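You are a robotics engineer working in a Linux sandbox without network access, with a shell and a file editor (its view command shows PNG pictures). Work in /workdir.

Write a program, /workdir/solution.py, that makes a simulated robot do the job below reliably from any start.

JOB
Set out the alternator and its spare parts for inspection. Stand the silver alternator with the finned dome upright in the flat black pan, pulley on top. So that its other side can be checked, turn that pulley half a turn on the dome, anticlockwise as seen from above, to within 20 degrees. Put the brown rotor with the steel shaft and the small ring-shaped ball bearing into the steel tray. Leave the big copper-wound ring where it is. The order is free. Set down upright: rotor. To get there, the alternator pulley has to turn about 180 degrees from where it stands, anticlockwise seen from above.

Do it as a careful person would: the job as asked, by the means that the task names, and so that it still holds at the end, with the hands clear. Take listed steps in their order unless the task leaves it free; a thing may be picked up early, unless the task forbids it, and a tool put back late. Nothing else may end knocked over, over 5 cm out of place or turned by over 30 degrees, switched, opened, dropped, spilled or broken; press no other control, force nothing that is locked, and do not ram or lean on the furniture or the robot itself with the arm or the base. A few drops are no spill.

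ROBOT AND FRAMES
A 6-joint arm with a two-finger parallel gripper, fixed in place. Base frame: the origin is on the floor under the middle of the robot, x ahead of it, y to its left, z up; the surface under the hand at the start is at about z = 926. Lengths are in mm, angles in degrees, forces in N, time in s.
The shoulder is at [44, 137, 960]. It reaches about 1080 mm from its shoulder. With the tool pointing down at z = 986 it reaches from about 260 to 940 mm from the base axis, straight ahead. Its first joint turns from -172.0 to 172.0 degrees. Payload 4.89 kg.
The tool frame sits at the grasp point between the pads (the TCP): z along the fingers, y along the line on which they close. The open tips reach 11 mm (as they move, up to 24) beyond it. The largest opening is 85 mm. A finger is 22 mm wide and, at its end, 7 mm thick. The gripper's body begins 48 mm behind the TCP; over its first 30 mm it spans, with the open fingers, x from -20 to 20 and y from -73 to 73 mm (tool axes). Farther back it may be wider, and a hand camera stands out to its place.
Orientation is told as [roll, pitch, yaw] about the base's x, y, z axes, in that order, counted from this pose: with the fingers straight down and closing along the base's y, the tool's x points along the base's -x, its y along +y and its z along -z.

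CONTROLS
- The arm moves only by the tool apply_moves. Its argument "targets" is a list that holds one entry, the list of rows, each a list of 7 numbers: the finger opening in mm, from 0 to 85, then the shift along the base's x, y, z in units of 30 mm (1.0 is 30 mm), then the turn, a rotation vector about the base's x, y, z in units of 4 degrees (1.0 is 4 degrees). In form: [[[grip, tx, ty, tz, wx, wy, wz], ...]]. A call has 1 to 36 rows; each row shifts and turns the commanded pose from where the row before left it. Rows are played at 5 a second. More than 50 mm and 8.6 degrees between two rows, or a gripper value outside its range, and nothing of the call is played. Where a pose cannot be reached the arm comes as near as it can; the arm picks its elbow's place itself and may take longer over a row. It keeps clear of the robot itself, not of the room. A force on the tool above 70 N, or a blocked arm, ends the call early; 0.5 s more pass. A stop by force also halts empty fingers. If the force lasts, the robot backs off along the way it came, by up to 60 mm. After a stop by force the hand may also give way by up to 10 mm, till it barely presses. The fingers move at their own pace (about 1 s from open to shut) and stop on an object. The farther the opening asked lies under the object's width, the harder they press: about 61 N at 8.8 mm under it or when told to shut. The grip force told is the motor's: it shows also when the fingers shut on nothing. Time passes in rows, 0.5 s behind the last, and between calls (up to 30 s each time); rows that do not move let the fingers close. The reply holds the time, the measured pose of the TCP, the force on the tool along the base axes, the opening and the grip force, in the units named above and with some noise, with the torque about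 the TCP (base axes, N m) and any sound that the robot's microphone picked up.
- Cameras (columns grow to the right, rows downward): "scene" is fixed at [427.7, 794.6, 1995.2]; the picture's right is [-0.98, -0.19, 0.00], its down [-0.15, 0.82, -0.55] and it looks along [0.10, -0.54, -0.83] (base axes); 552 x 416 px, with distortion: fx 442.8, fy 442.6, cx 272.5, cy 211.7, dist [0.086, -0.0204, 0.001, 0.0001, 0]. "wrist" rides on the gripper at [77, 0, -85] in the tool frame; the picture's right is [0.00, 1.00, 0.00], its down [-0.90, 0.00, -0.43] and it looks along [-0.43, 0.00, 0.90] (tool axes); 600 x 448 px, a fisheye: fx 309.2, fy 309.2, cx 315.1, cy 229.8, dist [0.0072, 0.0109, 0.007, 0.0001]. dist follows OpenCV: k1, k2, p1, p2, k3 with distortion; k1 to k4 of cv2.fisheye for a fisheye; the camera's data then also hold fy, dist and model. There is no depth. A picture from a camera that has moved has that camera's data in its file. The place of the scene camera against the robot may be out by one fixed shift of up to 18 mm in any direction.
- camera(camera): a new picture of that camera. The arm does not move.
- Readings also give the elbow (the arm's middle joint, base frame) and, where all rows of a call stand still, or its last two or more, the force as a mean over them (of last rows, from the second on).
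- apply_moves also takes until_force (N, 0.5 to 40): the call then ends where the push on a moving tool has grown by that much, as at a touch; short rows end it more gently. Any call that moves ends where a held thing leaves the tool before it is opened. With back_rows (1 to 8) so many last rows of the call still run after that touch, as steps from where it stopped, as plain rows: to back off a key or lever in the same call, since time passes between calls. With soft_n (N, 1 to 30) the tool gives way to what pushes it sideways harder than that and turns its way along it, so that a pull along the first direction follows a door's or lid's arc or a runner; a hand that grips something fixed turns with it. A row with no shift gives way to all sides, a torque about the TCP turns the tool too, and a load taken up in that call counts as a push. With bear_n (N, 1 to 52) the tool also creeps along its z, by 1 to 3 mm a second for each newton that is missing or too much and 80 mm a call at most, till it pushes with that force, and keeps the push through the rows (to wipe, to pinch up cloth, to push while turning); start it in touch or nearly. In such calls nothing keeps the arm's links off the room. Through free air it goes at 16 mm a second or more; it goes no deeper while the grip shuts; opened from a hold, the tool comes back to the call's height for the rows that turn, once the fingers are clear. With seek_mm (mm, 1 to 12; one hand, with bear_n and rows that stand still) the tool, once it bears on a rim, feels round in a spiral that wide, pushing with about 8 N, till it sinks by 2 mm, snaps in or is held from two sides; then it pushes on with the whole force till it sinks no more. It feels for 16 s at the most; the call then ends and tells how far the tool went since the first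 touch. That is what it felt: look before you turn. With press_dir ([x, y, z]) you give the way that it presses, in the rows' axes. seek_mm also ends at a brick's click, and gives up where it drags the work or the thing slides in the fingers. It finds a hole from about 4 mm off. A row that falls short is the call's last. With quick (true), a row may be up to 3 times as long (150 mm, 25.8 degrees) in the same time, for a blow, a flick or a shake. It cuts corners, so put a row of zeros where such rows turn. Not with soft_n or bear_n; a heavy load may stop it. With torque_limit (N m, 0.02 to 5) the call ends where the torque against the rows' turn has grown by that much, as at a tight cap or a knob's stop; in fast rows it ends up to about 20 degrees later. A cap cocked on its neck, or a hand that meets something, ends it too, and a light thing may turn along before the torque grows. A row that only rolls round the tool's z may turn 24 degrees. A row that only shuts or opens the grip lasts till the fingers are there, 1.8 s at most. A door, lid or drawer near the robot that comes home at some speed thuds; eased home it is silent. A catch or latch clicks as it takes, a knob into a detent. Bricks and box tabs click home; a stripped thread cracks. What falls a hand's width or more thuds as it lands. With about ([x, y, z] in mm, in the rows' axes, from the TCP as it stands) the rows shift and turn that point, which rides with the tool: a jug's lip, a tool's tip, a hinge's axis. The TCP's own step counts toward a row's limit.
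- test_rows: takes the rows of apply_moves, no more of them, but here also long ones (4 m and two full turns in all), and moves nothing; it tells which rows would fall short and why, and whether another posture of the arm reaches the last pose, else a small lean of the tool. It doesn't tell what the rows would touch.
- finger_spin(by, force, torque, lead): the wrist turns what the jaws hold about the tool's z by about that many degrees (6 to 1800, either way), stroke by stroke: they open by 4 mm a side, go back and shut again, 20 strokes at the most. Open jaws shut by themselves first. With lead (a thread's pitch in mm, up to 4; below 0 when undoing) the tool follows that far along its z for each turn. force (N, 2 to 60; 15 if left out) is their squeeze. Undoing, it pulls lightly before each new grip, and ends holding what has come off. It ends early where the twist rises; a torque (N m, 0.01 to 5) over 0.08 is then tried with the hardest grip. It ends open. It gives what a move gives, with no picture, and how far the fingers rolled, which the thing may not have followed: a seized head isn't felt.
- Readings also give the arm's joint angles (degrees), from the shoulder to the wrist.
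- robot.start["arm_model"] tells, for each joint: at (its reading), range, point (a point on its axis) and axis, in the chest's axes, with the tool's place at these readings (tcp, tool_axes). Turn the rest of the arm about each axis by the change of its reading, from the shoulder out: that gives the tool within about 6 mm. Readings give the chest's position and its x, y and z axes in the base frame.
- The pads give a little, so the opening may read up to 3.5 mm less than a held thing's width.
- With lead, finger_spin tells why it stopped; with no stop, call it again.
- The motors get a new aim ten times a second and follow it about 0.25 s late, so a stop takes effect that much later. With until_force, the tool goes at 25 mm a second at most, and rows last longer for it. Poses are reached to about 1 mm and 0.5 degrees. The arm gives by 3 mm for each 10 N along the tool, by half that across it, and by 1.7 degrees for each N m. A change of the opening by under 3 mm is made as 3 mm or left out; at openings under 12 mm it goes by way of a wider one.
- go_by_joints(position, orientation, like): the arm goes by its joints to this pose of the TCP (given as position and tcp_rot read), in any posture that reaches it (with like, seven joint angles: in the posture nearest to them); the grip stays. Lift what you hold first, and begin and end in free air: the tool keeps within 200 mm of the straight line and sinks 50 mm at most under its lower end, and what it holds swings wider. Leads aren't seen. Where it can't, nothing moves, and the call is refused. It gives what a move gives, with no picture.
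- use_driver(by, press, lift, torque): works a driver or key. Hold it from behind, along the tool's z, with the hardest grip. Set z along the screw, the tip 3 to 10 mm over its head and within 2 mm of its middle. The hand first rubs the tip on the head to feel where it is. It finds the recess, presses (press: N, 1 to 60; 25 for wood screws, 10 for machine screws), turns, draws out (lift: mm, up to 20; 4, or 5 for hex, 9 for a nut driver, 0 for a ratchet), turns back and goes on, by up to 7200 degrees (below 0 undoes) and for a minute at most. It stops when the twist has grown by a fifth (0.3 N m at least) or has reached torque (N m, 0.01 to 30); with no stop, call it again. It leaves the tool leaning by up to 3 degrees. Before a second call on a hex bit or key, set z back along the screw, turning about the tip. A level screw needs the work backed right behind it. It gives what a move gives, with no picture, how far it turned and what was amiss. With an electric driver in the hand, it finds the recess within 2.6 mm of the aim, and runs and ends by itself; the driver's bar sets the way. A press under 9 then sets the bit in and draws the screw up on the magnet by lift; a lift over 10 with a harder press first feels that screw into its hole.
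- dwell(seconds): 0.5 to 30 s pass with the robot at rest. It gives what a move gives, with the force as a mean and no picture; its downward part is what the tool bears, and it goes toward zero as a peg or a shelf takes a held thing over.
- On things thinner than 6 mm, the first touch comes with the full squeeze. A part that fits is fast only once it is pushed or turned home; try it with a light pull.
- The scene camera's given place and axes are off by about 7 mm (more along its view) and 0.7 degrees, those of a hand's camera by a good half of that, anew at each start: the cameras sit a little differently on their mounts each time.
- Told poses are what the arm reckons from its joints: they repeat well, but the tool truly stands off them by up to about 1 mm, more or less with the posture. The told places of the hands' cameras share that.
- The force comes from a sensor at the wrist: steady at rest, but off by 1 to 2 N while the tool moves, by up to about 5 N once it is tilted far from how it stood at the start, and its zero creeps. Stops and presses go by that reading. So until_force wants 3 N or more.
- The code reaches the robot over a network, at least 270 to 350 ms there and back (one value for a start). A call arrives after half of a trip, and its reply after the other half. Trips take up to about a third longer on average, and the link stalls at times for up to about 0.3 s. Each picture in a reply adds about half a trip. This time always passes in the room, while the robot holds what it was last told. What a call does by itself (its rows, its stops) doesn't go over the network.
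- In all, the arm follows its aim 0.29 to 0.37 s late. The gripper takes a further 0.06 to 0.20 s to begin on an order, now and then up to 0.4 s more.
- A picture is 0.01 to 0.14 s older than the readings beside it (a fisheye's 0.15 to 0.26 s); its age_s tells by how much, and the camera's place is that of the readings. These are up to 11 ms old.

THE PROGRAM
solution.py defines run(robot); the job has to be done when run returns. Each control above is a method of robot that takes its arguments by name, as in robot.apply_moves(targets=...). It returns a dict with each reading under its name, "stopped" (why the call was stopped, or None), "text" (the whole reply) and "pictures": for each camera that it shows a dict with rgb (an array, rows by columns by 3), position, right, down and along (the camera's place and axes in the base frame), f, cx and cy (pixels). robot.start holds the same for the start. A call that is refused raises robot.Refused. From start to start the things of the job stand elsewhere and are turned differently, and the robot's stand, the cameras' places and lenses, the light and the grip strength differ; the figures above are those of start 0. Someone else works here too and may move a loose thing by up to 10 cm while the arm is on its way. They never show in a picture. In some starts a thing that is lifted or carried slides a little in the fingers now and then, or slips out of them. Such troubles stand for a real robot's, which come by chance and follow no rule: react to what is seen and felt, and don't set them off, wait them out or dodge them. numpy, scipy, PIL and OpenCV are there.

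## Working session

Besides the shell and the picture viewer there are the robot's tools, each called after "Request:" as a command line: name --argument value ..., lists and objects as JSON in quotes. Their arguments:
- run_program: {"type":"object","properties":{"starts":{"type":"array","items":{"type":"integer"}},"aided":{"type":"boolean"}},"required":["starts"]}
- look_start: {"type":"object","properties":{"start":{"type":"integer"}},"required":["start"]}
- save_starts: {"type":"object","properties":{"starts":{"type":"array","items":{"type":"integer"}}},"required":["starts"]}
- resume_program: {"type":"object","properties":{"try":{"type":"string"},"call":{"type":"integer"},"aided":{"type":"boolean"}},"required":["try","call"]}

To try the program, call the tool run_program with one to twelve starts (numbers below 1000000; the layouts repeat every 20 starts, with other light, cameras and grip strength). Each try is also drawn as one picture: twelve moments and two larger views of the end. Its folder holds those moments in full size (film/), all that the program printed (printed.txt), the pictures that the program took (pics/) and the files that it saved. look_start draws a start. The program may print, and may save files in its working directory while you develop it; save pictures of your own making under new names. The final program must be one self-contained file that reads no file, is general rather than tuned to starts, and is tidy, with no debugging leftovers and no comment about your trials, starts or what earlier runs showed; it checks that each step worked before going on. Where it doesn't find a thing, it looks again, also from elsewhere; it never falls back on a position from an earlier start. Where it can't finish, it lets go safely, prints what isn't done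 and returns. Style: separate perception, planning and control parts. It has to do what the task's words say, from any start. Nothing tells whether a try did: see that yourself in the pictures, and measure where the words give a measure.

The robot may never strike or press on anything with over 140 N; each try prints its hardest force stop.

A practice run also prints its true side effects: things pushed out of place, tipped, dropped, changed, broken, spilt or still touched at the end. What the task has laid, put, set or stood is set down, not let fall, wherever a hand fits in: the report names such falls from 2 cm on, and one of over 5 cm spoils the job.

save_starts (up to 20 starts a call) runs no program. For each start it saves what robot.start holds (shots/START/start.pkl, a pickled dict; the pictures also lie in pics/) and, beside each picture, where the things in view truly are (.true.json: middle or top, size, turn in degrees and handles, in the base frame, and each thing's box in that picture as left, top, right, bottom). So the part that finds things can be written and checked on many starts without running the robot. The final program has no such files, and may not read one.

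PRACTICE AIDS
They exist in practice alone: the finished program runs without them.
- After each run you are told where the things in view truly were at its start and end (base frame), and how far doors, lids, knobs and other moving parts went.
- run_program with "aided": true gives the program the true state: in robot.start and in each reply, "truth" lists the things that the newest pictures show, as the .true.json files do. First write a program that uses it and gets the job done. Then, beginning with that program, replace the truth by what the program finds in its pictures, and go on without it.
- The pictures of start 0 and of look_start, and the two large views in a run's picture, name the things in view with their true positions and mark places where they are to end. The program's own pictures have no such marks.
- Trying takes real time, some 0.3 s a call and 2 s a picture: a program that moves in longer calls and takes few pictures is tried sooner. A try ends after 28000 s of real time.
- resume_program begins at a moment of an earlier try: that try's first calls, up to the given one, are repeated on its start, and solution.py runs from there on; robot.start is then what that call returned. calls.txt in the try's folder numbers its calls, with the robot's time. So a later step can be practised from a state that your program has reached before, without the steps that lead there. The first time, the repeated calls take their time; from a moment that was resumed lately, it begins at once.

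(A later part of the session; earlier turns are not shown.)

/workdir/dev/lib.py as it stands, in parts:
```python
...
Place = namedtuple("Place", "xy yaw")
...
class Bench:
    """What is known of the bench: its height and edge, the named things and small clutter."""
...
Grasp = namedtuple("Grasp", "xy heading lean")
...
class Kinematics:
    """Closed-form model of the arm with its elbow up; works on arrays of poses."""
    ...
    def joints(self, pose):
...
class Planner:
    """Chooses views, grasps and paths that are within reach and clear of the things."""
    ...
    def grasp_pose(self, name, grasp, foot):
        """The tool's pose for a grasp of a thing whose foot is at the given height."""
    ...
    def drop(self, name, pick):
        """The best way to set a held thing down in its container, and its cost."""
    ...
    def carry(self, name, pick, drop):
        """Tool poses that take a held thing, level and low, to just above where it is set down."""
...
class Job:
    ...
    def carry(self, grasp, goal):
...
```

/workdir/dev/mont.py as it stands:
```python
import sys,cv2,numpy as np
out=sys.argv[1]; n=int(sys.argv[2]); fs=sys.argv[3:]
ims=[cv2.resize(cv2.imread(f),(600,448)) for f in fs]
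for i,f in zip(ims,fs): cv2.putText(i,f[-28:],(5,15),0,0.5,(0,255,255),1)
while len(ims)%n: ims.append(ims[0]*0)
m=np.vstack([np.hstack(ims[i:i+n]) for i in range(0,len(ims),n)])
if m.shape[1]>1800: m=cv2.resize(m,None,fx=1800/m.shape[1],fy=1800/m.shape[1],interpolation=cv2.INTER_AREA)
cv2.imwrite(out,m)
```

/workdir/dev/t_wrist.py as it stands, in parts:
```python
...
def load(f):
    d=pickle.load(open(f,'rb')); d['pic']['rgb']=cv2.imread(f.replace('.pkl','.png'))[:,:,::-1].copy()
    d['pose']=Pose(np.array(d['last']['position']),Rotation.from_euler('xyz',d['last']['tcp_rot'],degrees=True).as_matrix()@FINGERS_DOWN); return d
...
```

Request:
run_program --starts '[4,14,1,7,3,6]' --aided true

```text
start 4: the program ran to its end; ended at 185 s after 72 calls; force stops 0; side effects: none; picture: runs/012_start4/film.png
truly, at the start (base frame, mm): alternator middle [446.0, -912.0, 1003.0], turned -53.0 degrees; drip pan top [115.0, -657.0, 943.0], turned -146.0 degrees; alternator pulley middle [446.0, -912.0, 1082.0], turned to -0.0 degrees (shut 0.0, open 360.0); alternator rotor middle [633.0, -740.0, 983.0], turned 94.0 degrees; tray far top [486.0, -339.0, 943.0], turned 42.0 degrees; ball bearing middle [785.0, -386.0, 945.0], turned 169.0 degrees; drip pan middle [115.0, -657.0, 954.0], turned -146.0 degrees
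truly, at the end (base frame, mm): alternator middle [446.0, -912.0, 1003.0], turned -53.0 degrees; drip pan top [115.0, -657.0, 943.0], turned -146.0 degrees; alternator pulley middle [446.0, -912.0, 1082.0], turned to -0.0 degrees (shut 0.0, open 360.0); alternator rotor middle [488.0, -336.0, 987.0], turned -168.0 degrees; tray far top [486.0, -339.0, 943.0], turned 42.0 degrees; ball bearing middle [785.0, -386.0, 945.0], turned 169.0 degrees; steel parts tray middle [486.0, -339.0, 959.0], turned 42.0 degrees; relay middle [739.0, -443.0, 955.0], turned -122.0 degrees; stator winding middle [763.0, -570.0, 970.0], turned -142.0 degrees
truly, parts that move: alternator pulley turns from 0 (shut) to 360 (open) degrees: -0 at the start, -0 to -0 on the way, -0 at the end
SCENARIO far [1040, 5]
Not done: putting the bearing into the tray, standing the alternator in the pan, turning the pulley.

start 14: the program ran to its end; ended at 186 s after 71 calls; force stops 0; side effects: none; picture: runs/012_start14/film.png
truly, at the start (base frame, mm): alternator middle [613.0, -798.0, 986.0], turned -88.0 degrees; drip pan top [425.0, -386.0, 926.0], turned -137.0 degrees; alternator pulley middle [613.0, -798.0, 1065.0], turned to -0.0 degrees (shut 0.0, open 360.0); alternator rotor middle [706.0, -511.0, 967.0], turned 122.0 degrees; tray far top [679.0, -94.0, 926.0], turned 105.0 degrees; ball bearing middle [1063.0, -386.0, 929.0], turned -121.0 degrees; steel parts tray middle [679.0, -94.0, 942.0], turned 105.0 degrees
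truly, at the end (base frame, mm): alternator middle [613.0, -798.0, 986.0], turned -88.0 degrees; drip pan top [425.0, -386.0, 926.0], turned -137.0 degrees; alternator pulley middle [613.0, -798.0, 1065.0], turned to -0.0 degrees (shut 0.0, open 360.0); alternator rotor middle [680.0, -93.0, 971.0], turned 125.0 degrees; tray far top [679.0, -94.0, 926.0], turned 105.0 degrees; ball bearing middle [1063.0, -386.0, 929.0], turned -121.0 degrees; steel parts tray middle [679.0, -94.0, 942.0], turned 105.0 degrees; relay middle [825.0, -238.0, 938.0], turned -114.0 degrees; stator winding middle [866.0, -361.0, 953.0], turned -134.0 degrees; drip pan middle [425.0, -386.0, 937.0], turned -137.0 degrees
truly, parts that move: alternator pulley turns from 0 (shut) to 360 (open) degrees: -0 at the start, -0 to -0 on the way, -0 at the end
SCENARIO far [990, -10]
Not done: putting the bearing into the tray, standing the alternator in the pan, turning the pulley.

start 1: the program ran to its end; ended at 334 s after 150 calls; force stops 0; side effects: none; picture: runs/012_start1/film.png
truly, at the start (base frame, mm): alternator middle [461.0, -856.0, 992.0], turned 166.0 degrees; drip pan top [228.0, -535.0, 932.0], turned -140.0 degrees; alternator pulley middle [461.0, -856.0, 1071.0], turned to -0.0 degrees (shut 0.0, open 360.0); alternator rotor middle [704.0, -670.0, 972.0], turned 43.0 degrees; tray far top [557.0, -211.0, 932.0], turned -52.0 degrees; ball bearing middle [843.0, -347.0, 934.0], turned -176.0 degrees
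truly, at the end (base frame, mm): alternator middle [461.0, -856.0, 992.0], turned 166.0 degrees; drip pan top [228.0, -535.0, 932.0], turned -140.0 degrees; alternator pulley middle [461.0, -856.0, 1071.0], turned to -0.0 degrees (shut 0.0, open 360.0); alternator rotor middle [567.0, -222.0, 976.0], turned 98.0 degrees; tray far top [557.0, -211.0, 932.0], turned -52.0 degrees; ball bearing middle [514.0, -157.0, 938.0], turned -173.0 degrees; steel parts tray middle [557.0, -211.0, 948.0], turned -52.0 degrees; relay middle [649.0, -385.0, 944.0], turned -118.0 degrees; stator winding middle [683.0, -510.0, 959.0], turned -138.0 degrees
truly, parts that move: alternator pulley turns from 0 (shut) to 360 (open) degrees: -0 at the start, -0 to -0 on the way, -0 at the end
SCENARIO middle [(0, 0)]
Setback in putting the rotor into the tray: the rotor slipped out of the fingers.
Setback in putting the rotor into the tray: the rotor slipped out of the fingers.
Not done: standing the alternator in the pan, turning the pulley.

start 7: the program ran to its end; ended at 195 s after 94 calls; force stops 0; side effects: alternator was let fall 3 cm into its place; picture: runs/012_start7/film.png
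truly, at the start (base frame, mm): alternator middle [665.0, -675.0, 990.0], turned -96.0 degrees; drip pan top [361.0, -352.0, 930.0], turned -118.0 degrees; alternator pulley middle [665.0, -675.0, 1069.0], turned to -0.0 degrees (shut 0.0, open 360.0); alternator rotor middle [873.0, -372.0, 970.0], turned -152.0 degrees; tray far top [760.0, 79.0, 930.0], turned -131.0 degrees; ball bearing middle [940.0, 217.0, 932.0], turned -29.0 degrees; drip pan middle [361.0, -352.0, 941.0], turned -118.0 degrees
truly, at the end (base frame, mm): alternator middle [409.0, -472.0, 1010.0], turned -117.0 degrees; drip pan top [364.0, -362.0, 930.0], turned -119.0 degrees; alternator pulley middle [389.0, -461.0, 1085.0], turned to -2.0 degrees (shut 0.0, open 360.0); alternator rotor middle [873.0, -372.0, 970.0], turned -152.0 degrees; tray far top [760.0, 79.0, 930.0], turned -131.0 degrees; ball bearing middle [940.0, 217.0, 932.0], turned -29.0 degrees; drip pan middle [364.0, -362.0, 941.0], turned -119.0 degrees
truly, parts that move: alternator pulley turns from 0 (shut) to 360 (open) degrees: -0 at the start, -2 to -0 on the way, -2 at the end
SCENARIO fall ['alternator', 20]
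Setback in standing the alternator in the pan: the alternator slipped out of the fingers.
Setback in turning the pulley: the fingers met something on the way to the alternator.
Setback in turning the pulley: the alternator is not where it was measured.
Setback in turning the pulley: the fingers met something on the way to the alternator.
Setback in turning the pulley: the alternator is not where it was measured.
Not done: putting the bearing into the tray, putting the rotor into the tray, turning the pulley.

start 3: the program crashed; ended at 102 s after 47 calls; force stops 0; side effects: bearing small is still touched; picture: runs/012_start3/film.png
truly, at the start (base frame, mm): alternator middle [399.0, -810.0, 992.0], turned 127.0 degrees; drip pan top [39.0, -664.0, 932.0], turned 35.0 degrees; alternator pulley middle [399.0, -810.0, 1072.0], turned to -0.0 degrees (shut 0.0, open 360.0); alternator rotor middle [589.0, -719.0, 973.0], turned -5.0 degrees; tray far top [423.0, -297.0, 932.0], turned -84.0 degrees; ball bearing middle [799.0, -496.0, 935.0], turned -108.0 degrees; steel parts tray middle [423.0, -297.0, 948.0], turned -84.0 degrees; drip pan middle [39.0, -664.0, 943.0], turned 35.0 degrees
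truly, at the end (base frame, mm): alternator middle [399.0, -810.0, 992.0], turned 127.0 degrees; drip pan top [39.0, -664.0, 932.0], turned 35.0 degrees; alternator pulley middle [399.0, -810.0, 1072.0], turned to -0.0 degrees (shut 0.0, open 360.0); alternator rotor middle [589.0, -719.0, 973.0], turned -5.0 degrees; tray far top [423.0, -297.0, 932.0], turned -84.0 degrees; ball bearing middle [800.0, -496.0, 945.0], turned -107.0 degrees; stator winding middle [655.0, -518.0, 959.0], turned -138.0 degrees; breather pipe middle [948.0, -128.0, 935.0], turned -138.0 degrees; steel parts tray middle [423.0, -297.0, 948.0], turned -84.0 degrees
truly, parts that move: alternator pulley turns from 0 (shut) to 360 (open) degrees: -0 at the start, -0 to -0 on the way, -0 at the end
SCENARIO fall ['rotor', 10]
Traceback (most recent call last):
  File "solution.py", line 1535, in run
    try: job.run()
         ~~~~~~~^^
  File "solution.py", line 1474, in run
    self.work()
    ~~~~~~~~~^^
  File "solution.py", line 1577, in scenario_work
    if not self.is_done(step): self.attempt(step)
                               ~~~~~~~~~~~~^^^^^^
  File "solution.py", line 1449, in attempt
    self.put_away(step)
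    ~~~~~~~~~~~~~^^^^^^
  File "solution.py", line 1419, in put_away
    self.transport(name)
    ~~~~~~~~~~~~~~^^^^^^
  File "solution.py", line 1386, in transport
    self.deliver(grasp)
    ~~~~~~~~~~~~^^^^^^^
  File "solution.py", line 1553, in deliver
    off = grasp.xy - path.position[0, :2]
                     ^^^^^^^^^^^^^
AttributeError: 'NoneType' object has no attribute 'position'

start 6: the program ran to its end; ended at 192 s after 95 calls; force stops 0; side effects: alternator was let fall 4 cm into its place; picture: runs/012_start6/film.png
truly, at the start (base frame, mm): alternator middle [510.0, -862.0, 988.0], turned -22.0 degrees; drip pan top [355.0, -461.0, 928.0], turned 44.0 degrees; alternator pulley middle [510.0, -862.0, 1067.0], turned to -0.0 degrees (shut 0.0, open 360.0); alternator rotor middle [800.0, -548.0, 968.0], turned 60.0 degrees; tray far top [582.0, -150.0, 928.0], turned 76.0 degrees; ball bearing middle [855.0, -113.0, 931.0], turned -30.0 degrees; steel parts tray middle [582.0, -150.0, 944.0], turned 76.0 degrees
truly, at the end (base frame, mm): alternator middle [409.0, -639.0, 1004.0], turned -27.0 degrees; drip pan top [337.0, -445.0, 928.0], turned 42.0 degrees; alternator pulley middle [425.0, -657.0, 1080.0], turned to -8.5 degrees (shut 0.0, open 360.0); alternator rotor middle [800.0, -548.0, 968.0], turned 60.0 degrees; tray far top [582.0, -150.0, 928.0], turned 76.0 degrees; drip pan middle [337.0, -445.0, 939.0], turned 42.0 degrees
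truly, parts that move: alternator pulley turns from 0 (shut) to 360 (open) degrees: -0 at the start, -8.5 to -0 on the way, -8.5 at the end
SCENARIO fall ['alternator', -25]
Setback in standing the alternator in the pan: the alternator slipped out of the fingers.
Setback in standing the alternator in the pan: the alternator is not where it was measured.
Setback in standing the alternator in the pan: the alternator is not where it was measured.
Setback in standing the alternator in the pan: the fingers met something on the way to the alternator.
Not done: putting the bearing into the tray, putting the rotor into the tray, standing the alternator in the pan, turning the pulley.
```

```bash
cd /workdir && tail -n 45 runs/012_start3/log.txt | head -24 | cut -c1-220; echo; grep -A12 "take_hold ('shaft" runs/012_start4/log.txt | cut -c1-220; grep -A8 "take_hold ('shaft" runs/012_start14/log.txt | cut -c1-220; grep -B7 -A2 "left the tool" runs/012_start1/log.txt | cut -c1-200
```

```text
33 apply 3  t 76.9 [408.5, -213.5, 1201.0] [-0.1, 9.9, 100.2] F [0.64, 0.16, -0.34] T [0.03, 0.1, -0.03] w 85.2 0.0  
34 camera {'camera': 'wrist'}
   >> study ('tray', True, (array([ 421.6, -295.4]), -83.9, 'ERR', array([-1.4,  1.6])), 9, 0.0)
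35 apply 4  t 79.2 [410.6, -235.2, 1201.9] [-0.2, 9.9, 99.7] F [0.2, 0.8, -0.7] T [-0.09, 0.03, -0.01] w 85.2 0.0  
36 apply 3  t 80.8 [410.5, -235.1, 1201.8] [-0.1, 9.9, 99.7] F [0.31, 0.76, -0.63] T [-0.08, 0.05, -0.02] w 85.2 0.1  
37 camera {'camera': 'wrist'}
   >> study ('tray', True, (array([ 421.3, -295.1]), -83.9, 'ERR', array([-1.7,  1.9])), 10, 0.0)
38 apply 13  t 84.9 [759.1, -448.9, 1104.8] [-0.2, 10.0, 130.1] F [-0.6, 0.4, -0.1] T [-0.04, -0.08, 0.01] w 85.2 0.1  
39 apply 3  t 86.5 [759.0, -448.9, 1104.9] [-0.2, 10.0, 130.1] F [-0.66, 0.42, 0.0] T [-0.03, -0.09, 0.01] w 85.2 0.0  
40 camera {'camera': 'wrist'}
   >> study ('bearing', True, (array([ 798.2, -495.9]), 0.0, 'ERR', array([-0.8,  0.1])), 13, 0.0)
   >> transfer ('bearing', (Grasp(xy=array([ 798.2, -495.9]), heading=np.int64(-50), lean=np.int64(4)), np.float64(5.294700788566531)), None)
41 apply 6  t 89.6 [793.7, -491.2, 1022.3] [0.1, 4.2, 130.1] F [-0.4, 0.5, -0.1] T [-0.06, -0.06, 0.02] w 85.2 0.0  
42 apply 3  t 91.2 [793.7, -491.1, 1022.5] [0.1, 4.2, 130.1] F [-0.25, 0.24, 0.11] T [0.0, -0.08, 0.01] w 85.2 0.0  
43 camera {'camera': 'wrist'}
44 apply 15 {'until_force': 10} t 95.7 [799.0, -494.3, 951.8] [0.1, 4.2, 130.1] F [-0.3, 0.0, -0.6] T [0.02, -0.05, 0.02] w 66.0 0.0  
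45 apply 3  t 98.0 [798.8, -494.5, 951.9] [0.1, 4.2, 130.1] F [0.02, 0.16, 0.14] T [0.01, 0.0, 0.0] w 47.2 54.9  
   >> take_hold ('bearing', Grasp(xy=array([ 798.2, -495.7]), heading=np.int64(-50), lean=np.int64(4)))
46 apply 5  t 100.0 [798.9, -494.6, 962.0] [0.1, 4.2, 130.1] F [-0.3, 0.0, -1.4] T [0.01, -0.06, -0.01] w 47.2 54.6  
      TRUE ball bearing [800.0, -496.0, 945.0, -107.0, 0, 0]
47 apply 3  t 101.6 [799.0, -494.6, 961.7] [0.1, 4.2, 130.1] F [-0.4, 0.24, -1.55] T [-0.01, -0.06, -0.01] w 47.2 55.2  
Traceback (most recent call last):
  File "solution.py", line 1535, in run
    try: job.run()

   >> take_hold ('shaft', Grasp(xy=array([ 633.2, -740.9]), heading=np.float64(-86.25), lean=40))
45 apply 21 {'until_force': 30} t 114.8 [645.1, -736.7, 989.8] [-0.6, 39.7, 115.0] F [-3.5, 2.8, -0.7] T [-0.15, -0.03, -0.16] w 16.0 41.6  ['out of reach, approached as far as the arm can: row 13 (row 13: joint 6 at its
      TRUE alternator rotor [670.0, -789.0, 983.0, 115.0, 0, 0]
46 apply 3  t 117.8 [645.1, -736.7, 989.8] [-0.7, 39.7, 115.0] F [0.13, -0.39, -0.75] T [0.01, -0.02, 0.01] w 60.5 0.1  
47 apply 7  t 120.2 [626.9, -696.9, 1043.7] [-0.7, 39.7, 114.9] F [0.1, -0.8, -0.9] T [0.01, -0.05, 0.0] w 60.5 0.0  
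48 apply 14  t 124.0 [457.5, -286.4, 1211.7] [0.0, 10.0, 120.0] F [0.4, -0.4, -0.8] T [0.05, 0.02, 0.0] w 85.0 0.1  
49 apply 3  t 125.6 [457.6, -286.4, 1211.8] [0.0, 9.9, 120.1] F [0.34, -0.44, -0.72] T [0.07, 0.01, -0.01] w 85.0 0.1  
50 camera {'camera': 'wrist'}
   >> study ('tray', True, (array([ 487. , -339.3]), 41.7, 'ERR', array([ 1. , -0.3])), 20, 0.0)
51 apply 14  t 130.0 [630.0, -723.6, 1135.6] [-0.2, 30.0, 110.0] F [0.1, -0.4, -0.9] T [-0.01, -0.02, -0.01] w 85.0 0.0  
52 apply 3  t 131.7 [630.0, -723.5, 1135.4] [-0.2, 30.0, 110.0] F [0.18, -0.31, -0.76] T [-0.02, -0.01, -0.02] w 85.0 0.1  
53 camera {'camera': 'wrist'}
   >> study ('rotor', True, (array([ 670.1, -790. ]), 114.4, 'ERR', array([ 0.1, -1. ])), 20, 0.0)
   >> take_hold ('shaft', Grasp(xy=array([ 707.8, -510.7]), heading=np.float64(-58.125), lean=40))
44 apply 33 {'until_force': 30} t 115.6 [781.0, -548.4, 971.9] [-0.4, 39.8, 129.0] F [-4.6, 4.0, 2.6] T [-0.02, 0.15, -0.12] w 16.3 34.5  ['out of reach, approached as far as the arm can: row 29 (row 29: joint 6 at its e
      TRUE alternator rotor [817.0, -593.0, 967.0, 129.0, 0, 0]
45 apply 3  t 118.4 [781.1, -548.3, 971.9] [-0.4, 39.8, 129.0] F [0.11, 0.64, 1.24] T [0.01, 0.1, -0.02] w 60.7 0.0  
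46 apply 7  t 120.8 [753.3, -515.2, 1024.4] [-0.4, 39.8, 129.0] F [-0.1, 0.6, 0.6] T [-0.01, 0.02, -0.02] w 60.7 0.0  
47 apply 15  t 124.8 [628.3, -62.5, 1192.1] [-0.1, 10.1, 150.2] F [0.8, 0.0, 1.0] T [0.02, 0.13, 0.0] w 85.2 0.0  
48 apply 3  t 126.4 [628.5, -62.9, 1192.1] [-0.1, 10.1, 150.2] F [0.82, -0.23, 0.92] T [0.04, 0.12, 0.01] w 85.2 0.0  
49 camera {'camera': 'wrist'}
   >> study ('tray', True, (array([681.4, -92.1]), -74.8, 'ERR', array([2.4, 1.9])), 29, 0.0)
94 apply 3  t 210.4 [702.7, -670.4, 1006.6] [-0.1, 16.0, 133.1] F [-0.49, 1.11, 0.58] T [-0.05, -0.02, -0.01] w 50.0 58.8  
   >> take_hold ('rotor', Grasp(xy=array([ 702.6, -670. ]), heading=np.float64(-46.875), lean=np.int64(16)))
95 apply 7  t 213.7 [703.2, -670.1, 1026.9] [-0.1, 15.8, 133.1] F [0.7, 1.0, -17.7] T [-0.17, 0.09, -0.07] w 50.0 58.6  
      TRUE alternator rotor [705.0, -670.0, 992.0, 43.0, 0, 0]
96 apply 3  t 215.3 [703.2, -670.1, 1026.9] [-0.1, 15.8, 133.1] F [0.77, 0.82, -17.77] T [-0.13, 0.09, -0.05] w 50.0 58.5  
97 apply 6  t 217.7 [704.0, -670.1, 1059.1] [-0.1, 15.8, 133.1] F [0.4, 0.7, -17.3] T [-0.15, 0.07, -0.02] w 50.0 58.1  
      TRUE alternator rotor [705.0, -670.0, 1025.0, 43.0, 0, 0]
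98 apply 27  t 219.8 [607.9, -666.7, 1073.8] [-0.1, 16.3, 136.7] F [0.5, 0.7, 0.2] T [-0.09, 0.1, -0.01] w 7.6 1.1 stopped in row 6: the held thing left the tool; the commanded pose is now the measure
      TRUE alternator rotor [676.0, -673.0, 972.0, 42.0, 0, 0]
99 apply 3  t 222.3 [607.9, -666.9, 1072.8] [-0.1, 16.1, 136.6] F [0.92, 0.75, -0.17] T [-0.15, 0.13, -0.04] w 0.0 48.1  
--
115 apply 3  t 255.2 [673.9, -672.1, 1006.9] [-0.1, 12.2, 131.5] F [0.71, 0.61, 1.23] T [-0.11, -0.04, 0.01] w 50.0 58.4  
   >> take_hold ('rotor', Grasp(xy=array([ 673.8, -672. ]), heading=np.float64(-48.75), lean=np.int64(12)))
116 apply 7  t 258.5 [673.8, -671.8, 1026.5] [-0.2, 12.1, 131.4] F [0.1, 0.3, -16.3] T [-0.01, 0.07, -0.01] w 50.0 58.4  
      TRUE alternator rotor [676.0, -672.0, 992.0, 42.0, 0, 0]
117 apply 3  t 260.2 [674.1, -671.6, 1026.3] [-0.1, 12.1, 131.4] F [0.43, 0.26, -16.4] T [-0.01, 0.09, -0.02] w 50.0 58.4  
118 apply 6  t 263.4 [674.1, -671.5, 1057.0] [0.2, 11.5, 131.5] F [0.8, 0.7, -17.3] T [-0.11, 0.13, -0.04] w 50.0 58.1  
      TRUE alternator rotor [676.0, -672.0, 1022.0, 42.0, 1, 0]
119 apply 25  t 265.4 [587.8, -650.9, 1072.4] [0.2, 12.0, 136.3] F [0.8, 0.5, -0.2] T [-0.08, 0.12, -0.03] w 0.0 22.8 stopped in row 6: the held thing left the tool; the commanded pose is now the meas
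      TRUE alternator rotor [673.0, -656.0, 972.0, 42.0, 0, 0]
120 apply 3  t 267.9 [588.7, -652.1, 1072.1] [0.2, 11.8, 136.2] F [0.97, 0.37, -0.33] T [-0.13, 0.12, -0.03] w 0.0 48.5  
```

```bash
cd /workdir && for s in 7 6; do awk '/take_hold \(.alternator/{f=1} f' runs/012_start$s/log.txt | head -48 | cut -c1-200; echo; done; ls runs/012_start7/*.png | tail -12
```

```text
   >> take_hold ('alternator', Grasp(xy=array([ 664.4, -676.1]), heading=np.int64(-65), lean=np.int64(18)))
46 apply 9  t 105.2 [666.4, -678.7, 1103.5] [0.3, 17.4, 115.2] F [0.8, -1.4, -46.5] T [0.02, 0.01, -0.02] w 60.0 49.4  
      TRUE alternator [666.0, -678.0, 1016.0, -95.0, 0, 0]
      TRUE alternator pulley [666.0, -677.0, 1096.0, 0, 0, -1.9]
47 apply 3  t 108.0 [664.0, -676.6, 1110.0] [0.3, 17.5, 115.1] F [0.16, -0.78, -44.52] T [0.11, 0.06, -0.01] w 60.0 49.2  
      TRUE alternator [664.0, -675.0, 1023.0, -95.0, 1, 0]
      TRUE alternator pulley [664.0, -675.0, 1102.0, 0, 0, -1.9]
48 apply 4  t 109.8 [665.4, -677.8, 1122.2] [0.0, 17.5, 115.1] F [0.0, -0.5, -45.3] T [-0.01, 0.0, 0.0] w 60.0 49.2  
      TRUE alternator [665.0, -676.0, 1035.0, -95.0, 1, 0]
      TRUE alternator pulley [665.0, -676.0, 1114.0, 0, 0, -1.9]
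49 apply 19  t 115.7 [441.7, -444.5, 1146.4] [-0.1, 17.5, 105.8] F [0.2, -0.6, -44.4] T [0.07, 0.05, -0.01] w 60.0 49.3  
      TRUE alternator [442.0, -444.0, 1060.0, -104.0, 1, 0]
      TRUE alternator pulley [442.0, -443.0, 1139.0, 0, 0, -2.0]
50 apply 3  t 118.6 [441.4, -444.9, 1145.9] [-0.1, 18.0, 105.8] F [0.05, -0.72, -3.62] T [0.09, 0.0, 0.04] w 85.2 0.1  
      TRUE alternator [409.0, -471.0, 1010.0, -117.0, 17, 0]
      TRUE drip pan [364.0, -362.0, 930.0, -119.0, 0, 0]
      TRUE alternator pulley [389.0, -460.0, 1085.0, 0, 0, -2.0]
PRINT Setback in standing the alternator in the pan: the alternator slipped out of the fingers.
51 apply 3  t 120.2 [441.4, -444.9, 1145.9] [-0.1, 18.0, 105.8] F [-0.1, -0.86, 0.9] T [0.11, -0.01, 0.05] w 85.2 0.1  
52 apply 7  t 122.6 [435.8, -424.3, 1212.7] [-0.1, 18.0, 105.8] F [0.3, -0.7, 0.5] T [0.1, 0.05, -0.03] w 85.2 0.0  
53 apply 7  t 125.0 [347.4, -296.4, 1288.6] [-0.1, 10.1, 99.6] F [-0.3, -0.4, 0.3] T [0.07, -0.02, 0.0] w 85.2 0.1  
54 apply 3  t 126.6 [347.5, -296.7, 1288.5] [0.0, 10.0, 99.6] F [-0.05, -0.45, 0.39] T [0.05, 0.0, 0.01] w 85.2 0.0  
55 camera {'camera': 'wrist'}
   >> study ('pan', True, (array([ 361.5, -368.2]), 60.5, 'ERR', array([-2.5, -6.2])), 12, -0.1)
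56 apply 7  t 129.7 [430.9, -384.7, 1196.3] [0.0, 9.9, 100.1] F [-0.3, 0.0, 0.4] T [-0.01, -0.03, 0.04] w 85.2 0.0  
57 apply 3  t 131.3 [430.7, -384.3, 1196.7] [0.0, 10.0, 100.1] F [-0.21, -0.17, 0.66] T [0.02, -0.02, 0.03] w 85.2 0.1  
58 camera {'camera': 'wrist'}
   >> study ('alternator', False, (array([ 441.4, -444.9]), 73.8, 'ERR', array([32.4, 26.1])), 12, -0.1)
59 apply 12  t 135.3 [494.6, -414.2, 1196.3] [0.2, 10.0, 30.1] F [-0.7, 0.5, -0.2] T [-0.08, -0.1, 0.03] w 85.2 0.1  
60 apply 3  t 136.9 [494.7, -414.4, 1196.5] [0.2, 10.0, 30.2] F [-0.76, 0.55, 0.09] T [-0.09, -0.09, 0.03] w 85.2 0.1  
61 camera {'camera': 'wrist'}
   >> study ('alternator', True, (array([ 380.4, -458.6]), 52.0, 'ERR', array([-28.6,  12.4])), 12, 6.5)
62 apply 5  t 139.7 [437.7, -438.0, 1197.1] [-0.2, 9.8, 19.8] F [0.0, 0.5, 0.2] T [-0.05, 0.01, 0.0] w 85.2 0.0  
63 apply 3  t 141.3 [437.9, -437.9, 1197.0] [-0.2, 9.8, 19.9] F [-0.05, 0.56, 0.01] T [-0.05, 0.0, 0.0] w 85.2 0.1  
64 camera {'camera': 'wrist'}
   >> study ('alternator', True, (array([ 383.4, -457.4]), 75.0, 'ERR', array([-25.6,  13.6])), 12, -13.5)
65 apply 4  t 143.8 [440.6, -436.2, 1196.0] [-0.2, 9.8, 19.9] F [-0.1, 0.1, -0.2] T [-0.01, -0.02, 0.01] w 85.2 0.0  
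66 apply 3  t 145.4 [440.6, -436.2, 1196.0] [-0.2, 9.8, 19.9] F [-0.21, 0.18, 0.02] T [-0.02, -0.01, 0.01] w 85.2 0.1  
67 camera {'camera': 'wrist'}
   >> study ('alternator', True, (array([ 383.4, -457.4]), 75.0, 'ERR', array([-25.6,  13.6])), 12, -12.1)
68 apply 18  t 150.9 [383.3, -458.1, 1150.6] [0.1, 0.5, -95.0] F [0.1, -0.1, 0.3] T [0.03, 0.04, 0.01] w 85.2 0.2  
69 apply 3  t 152.5 [383.3, -458.0, 1150.6] [0.1, 0.5, -95.0] F [0.0, -0.02, 0.35] T [0.05, 0.01, 0.0] w 85.2 0.1  
70 camera {'camera': 'wrist'}
71 apply 15 {'until_force': 10} t 157.1 [383.7, -460.2, 1092.0] [0.7, -0.2, -94.9] F [-0.3, -0.8, 1.3] T [0.07, -0.05, 0.0] w 85.2 0.6 stopped in row 15: the force on the tool changed by as much as wa
72 apply 3  t 158.7 [383.9, -460.1, 1092.3] [0.5, -0.1, -94.9] F [-0.53, 0.07, 2.37] T [0.03, -0.13, 0.02] w 85.2 0.1  
73 apply 7  t 161.1 [382.8, -460.2, 1161.4] [0.4, -0.1, -94.9] F [-0.2, -0.5, 0.0] T [0.08, -0.04, -0.01] w 85.2 0.1  
PRINT Setback in turning the pulley: the fingers met something on the way to the alternator.
74 apply 6  t 163.3 [362.4, -514.9, 1195.0] [-0.2, 10.1, -110.1] F [-0.1, 0.2, 0.1] T [0.01, -0.01, 0.01] w 85.2 0.2  

   >> take_hold ('alternator', Grasp(xy=array([ 509.3, -861.3]), heading=np.int64(-80), lean=np.int64(34)))
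46 apply 9  t 102.1 [510.5, -862.9, 1097.5] [0.2, 33.1, 100.0] F [-0.5, -1.0, -47.7] T [-0.07, -0.15, 0.09] w 60.0 59.4  
      TRUE alternator [510.0, -864.0, 1011.0, -21.0, 0, 0]
      TRUE alternator pulley [510.0, -863.0, 1090.0, 0, 0, -1.1]
47 apply 3  t 103.6 [510.1, -862.9, 1098.5] [0.2, 33.2, 100.0] F [-1.29, -0.64, -46.18] T [-0.02, -0.22, 0.11] w 60.0 59.0  
48 apply 6  t 105.8 [511.2, -863.4, 1125.6] [0.2, 33.2, 100.0] F [-0.8, -0.5, -46.5] T [-0.1, -0.19, 0.11] w 60.0 58.4  
      TRUE alternator [511.0, -864.0, 1039.0, -21.0, 0, 0]
      TRUE alternator pulley [511.0, -864.0, 1118.0, 0, 0, -1.1]
49 apply 15  t 110.8 [415.6, -621.0, 1144.4] [0.1, 33.1, 96.2] F [-1.0, 0.1, -47.0] T [0.06, -0.14, 0.09] w 58.0 58.6  
      TRUE alternator [417.0, -625.0, 1043.0, -30.0, 4, 0]
      TRUE alternator pulley [416.0, -619.0, 1122.0, 0, 0, -8.2]
50 apply 3  t 113.8 [416.0, -621.1, 1145.1] [-0.1, 33.9, 96.1] F [-1.24, -0.47, -4.05] T [0.01, -0.14, 0.1] w 85.3 0.0  
      TRUE alternator [409.0, -639.0, 1005.0, -27.0, 18, 0]
      TRUE drip pan [338.0, -445.0, 928.0, 42.0, 0, 0]
      TRUE alternator pulley [425.0, -657.0, 1080.0, 0, 0, -8.5]
PRINT Setback in standing the alternator in the pan: the alternator slipped out of the fingers.
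51 apply 3  t 115.3 [416.0, -621.1, 1145.1] [-0.1, 33.9, 96.1] F [-0.93, -0.49, -0.85] T [-0.02, -0.11, 0.1] w 85.3 0.0  
52 apply 7  t 117.6 [411.2, -581.9, 1203.3] [-0.1, 33.9, 96.1] F [-1.3, -0.4, -1.1] T [-0.04, -0.19, 0.09] w 85.3 0.1  
53 apply 8  t 120.2 [343.5, -400.1, 1286.7] [0.1, 10.0, 100.2] F [-0.3, -0.2, -0.6] T [0.02, -0.05, 0.01] w 85.3 0.1  
54 apply 3  t 121.7 [343.5, -400.4, 1286.7] [0.1, 10.0, 100.1] F [-0.17, -0.22, -0.52] T [0.03, -0.05, 0.02] w 85.3 0.0  
55 camera {'camera': 'wrist'}
   >> study ('pan', True, (array([ 336.3, -443.4]), 41.7, 'ERR', array([-1.7,  1.6])), 35, -0.9)
56 apply 8  t 124.9 [405.3, -560.9, 1193.8] [0.1, 10.0, 100.1] F [-0.6, 0.3, -0.3] T [-0.06, -0.07, 0.03] w 85.3 0.1  
57 apply 3  t 126.4 [405.3, -560.5, 1194.0] [0.1, 10.0, 100.1] F [-0.5, -0.11, -0.16] T [0.01, -0.06, 0.03] w 85.3 0.0  
58 camera {'camera': 'wrist'}
   >> study ('alternator', False, (array([ 416. , -621.1]), 154.1, 'ERR', array([ 7. , 17.9])), 35, -0.9)
59 apply 12  t 130.3 [469.0, -590.6, 1194.5] [-0.3, 9.9, 29.8] F [-1.0, 0.1, 0.2] T [-0.03, -0.16, 0.01] w 85.3 0.0  
60 apply 3  t 131.8 [469.1, -590.4, 1194.4] [-0.3, 9.9, 29.8] F [-0.58, -0.09, 0.09] T [0.02, -0.1, 0.01] w 85.3 0.2  
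61 camera {'camera': 'wrist'}
   >> study ('alternator', False, (array([ 416. , -621.1]), 154.1, 'ERR', array([ 7. , 17.9])), 35, -0.9)
62 camera {'camera': 'scene'}
63 apply 19  t 139.1 [951.6, -224.7, 1172.1] [0.2, 30.1, 150.0] F [-0.5, -0.7, -1.0] T [0.05, -0.13, 0.07] w 85.3 0.0  
64 apply 3  t 140.6 [951.3, -225.2, 1172.4] [0.2, 30.2, 150.0] F [-0.37, -0.84, -0.91] T [0.06, -0.1, 0.07] w 85.3 0.1  
65 camera {'camera': 'wrist'}
   >> study ('alternator', False, (array([1024.7, -251. ]), 71.2, 'ERR', array([615.7, 388. ])), 36, -0.9)
66 apply 5  t 143.1 [969.4, -184.0, 1159.3] [-0.1, 29.7, 149.9] F [-0.1, -0.7, -0.8] T [0.04, -0.05, 0.06] w 85.3 0.0  
67 apply 3  t 144.7 [969.1, -184.1, 1159.6] [-0.1, 29.7, 149.8] F [-0.09, -0.68, -0.81] T [0.02, -0.03, 0.04] w 85.3 0.1  
68 camera {'camera': 'wrist'}
   >> study ('alternator', False, (array([1077.4, -213.8]), 75.0, 'ERR', array([668.4, 425.2])), 35, -0.9)
69 apply 18  t 149.8 [464.7, -572.9, 1194.2] [0.0, 10.0, 90.2] F [-0.4, -0.4, -0.2] T [0.05, -0.06, 0.02] w 85.3 0.2  
70 apply 3  t 151.3 [464.8, -572.6, 1194.5] [0.0, 10.1, 90.3] F [-0.33, -0.17, -0.36] T [0.01, -0.08, 0.01] w 85.3 0.0  
71 camera {'camera': 'wrist'}
   >> study ('alternator', True, (array([ 424.9, -661.6]), 141.0, 'ERR', array([ 15.9, -22.6])), 35, 3.5)
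   >> search (('alternator',), True)
   >> transfer ('alternator', (Grasp(xy=array([ 424.9, -661.6]), heading=np.int64(-95), lean=np.int64(0)), np.float64(0.19280080018020612)), None)
72 apply 6  t 154.0 [425.3, -661.6, 1141.5] [-0.2, 0.0, 85.2] F [-0.4, 0.3, 0.0] T [-0.04, -0.08, 0.02] w 85.3 0.0  
73 apply 3  t 155.6 [425.3, -661.5, 1141.7] [-0.2, 0.1, 85.2] F [-0.37, 0.17, 0.18] T [-0.04, -0.07, 0.02] w 85.3 0.1  
74 camera {'camera': 'wrist'}

runs/012_start7/v055_wrist.png
runs/012_start7/v058_wrist.png
runs/012_start7/v061_wrist.png
runs/012_start7/v064_wrist.png
runs/012_start7/v067_wrist.png
runs/012_start7/v070_wrist.png
runs/012_start7/v076_wrist.png
runs/012_start7/v079_wrist.png
runs/012_start7/v082_wrist.png
runs/012_start7/v085_wrist.png
runs/012_start7/v091_wrist.png
runs/012_start7/v094_wrist.png
```

```bash
cd /workdir && cat > dev/t_c.py <<'EOF'
import sys; sys.path.insert(0,'/workdir/dev')
from lib import *
d=pickle.load(open('shots/3/start.pkl','rb')); K=Kinematics(d); print(K.low,K.high)
v,q=pickle.load(open('runs/012_start3/b040.pkl','rb')); B=Bench(**v); B.places={k:Place(*p) for k,p in B.places.items()}; P=Planner(K,B)
print(B.places)
for h in (-50,-50.000001,-49.9999,-49):
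  for xy in ([798.2,-495.9],[798.2,-495.7]):
    g=Grasp(np.array(xy),h,4); dr,c=P.drop('bearing',g); print(dr,c,P.carry('bearing',g,dr) is not None, K.joints(P.grasp_pose('bearing',g,B.height)))
g=Grasp(np.array(xy),-50,4); dr,c=P.drop('rotor',g); print(dr,c,P.carry('rotor',g,dr) is not None)
EOF
python dev/t_c.py; python dev/mont.py /tmp/m.png 3 runs/012_start7/v0{58,61,70}_wrist.png runs/012_start6/v0{58,61,71}_wrist.png
```

```text
[-166.  -91.    7.  -62.   25. -173.] [166. 108. 152. 269. 155. 173.]
{'stator': Place(xy=array([ 652. , -517.5]), yaw=np.float64(0.0)), 'pan': Place(xy=array([  38. , -659.8]), yaw=np.float64(34.6875)), 'tray': Place(xy=array([ 421.3, -295.1]), yaw=np.float64(-83.90625)), 'alternator': Place(xy=array([ 398.3, -808.4]), yaw=np.float64(127.0)), 'rotor': Place(xy=array([ 587.8, -718.3]), yaw=np.float64(-3.75)), 'bearing': Place(xy=array([ 798.2, -495.9]), yaw=0.0)}
Grasp(xy=array([ 414.2, -228.3]), heading=np.float64(-63.90625), lean=4) 1.2841795973658763 True [ -42.4   60.7   26.6   91.2   90.5 -172.4]
Grasp(xy=array([ 414.2, -228.3]), heading=np.float64(-63.90625), lean=4) 1.2841807517154717 True [ -42.4   60.6   26.6   91.2   90.5 -172.4]
Grasp(xy=array([ 414.2, -228.3]), heading=np.float64(-63.90625), lean=4) 1.2841795474858801 True [ -42.4   60.7   26.6   91.2   90.5 -172.4]
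Grasp(xy=array([ 414.2, -228.3]), heading=np.float64(-63.90625), lean=4) 1.2841807018354658 True [ -42.4   60.6   26.6   91.2   90.5 -172.4]
Grasp(xy=array([ 414.2, -228.3]), heading=np.float64(-63.90625), lean=4) 1.2841845853654141 True [ -42.4   60.7   26.6   91.2   90.5 -172.4]
Grasp(xy=array([ 414.2, -228.3]), heading=np.float64(-63.90625), lean=4) 1.2841857397160963 True [ -42.4   60.6   26.6   91.2   90.5 -172.4]
Grasp(xy=array([ 414.2, -228.3]), heading=np.float64(-63.90625), lean=4) 1.334059037458501 True [ -42.4   60.6   26.6   91.2   90.5 -173.4]
Grasp(xy=array([ 414.2, -228.3]), heading=np.float64(-63.90625), lean=4) 1.3340602019316106 True [ -42.4   60.6   26.7   91.3   90.5 -173.4]
Grasp(xy=array([ 421.3, -295.1]), heading=np.float64(216.09375), lean=4) 4.732438260327356 False
```

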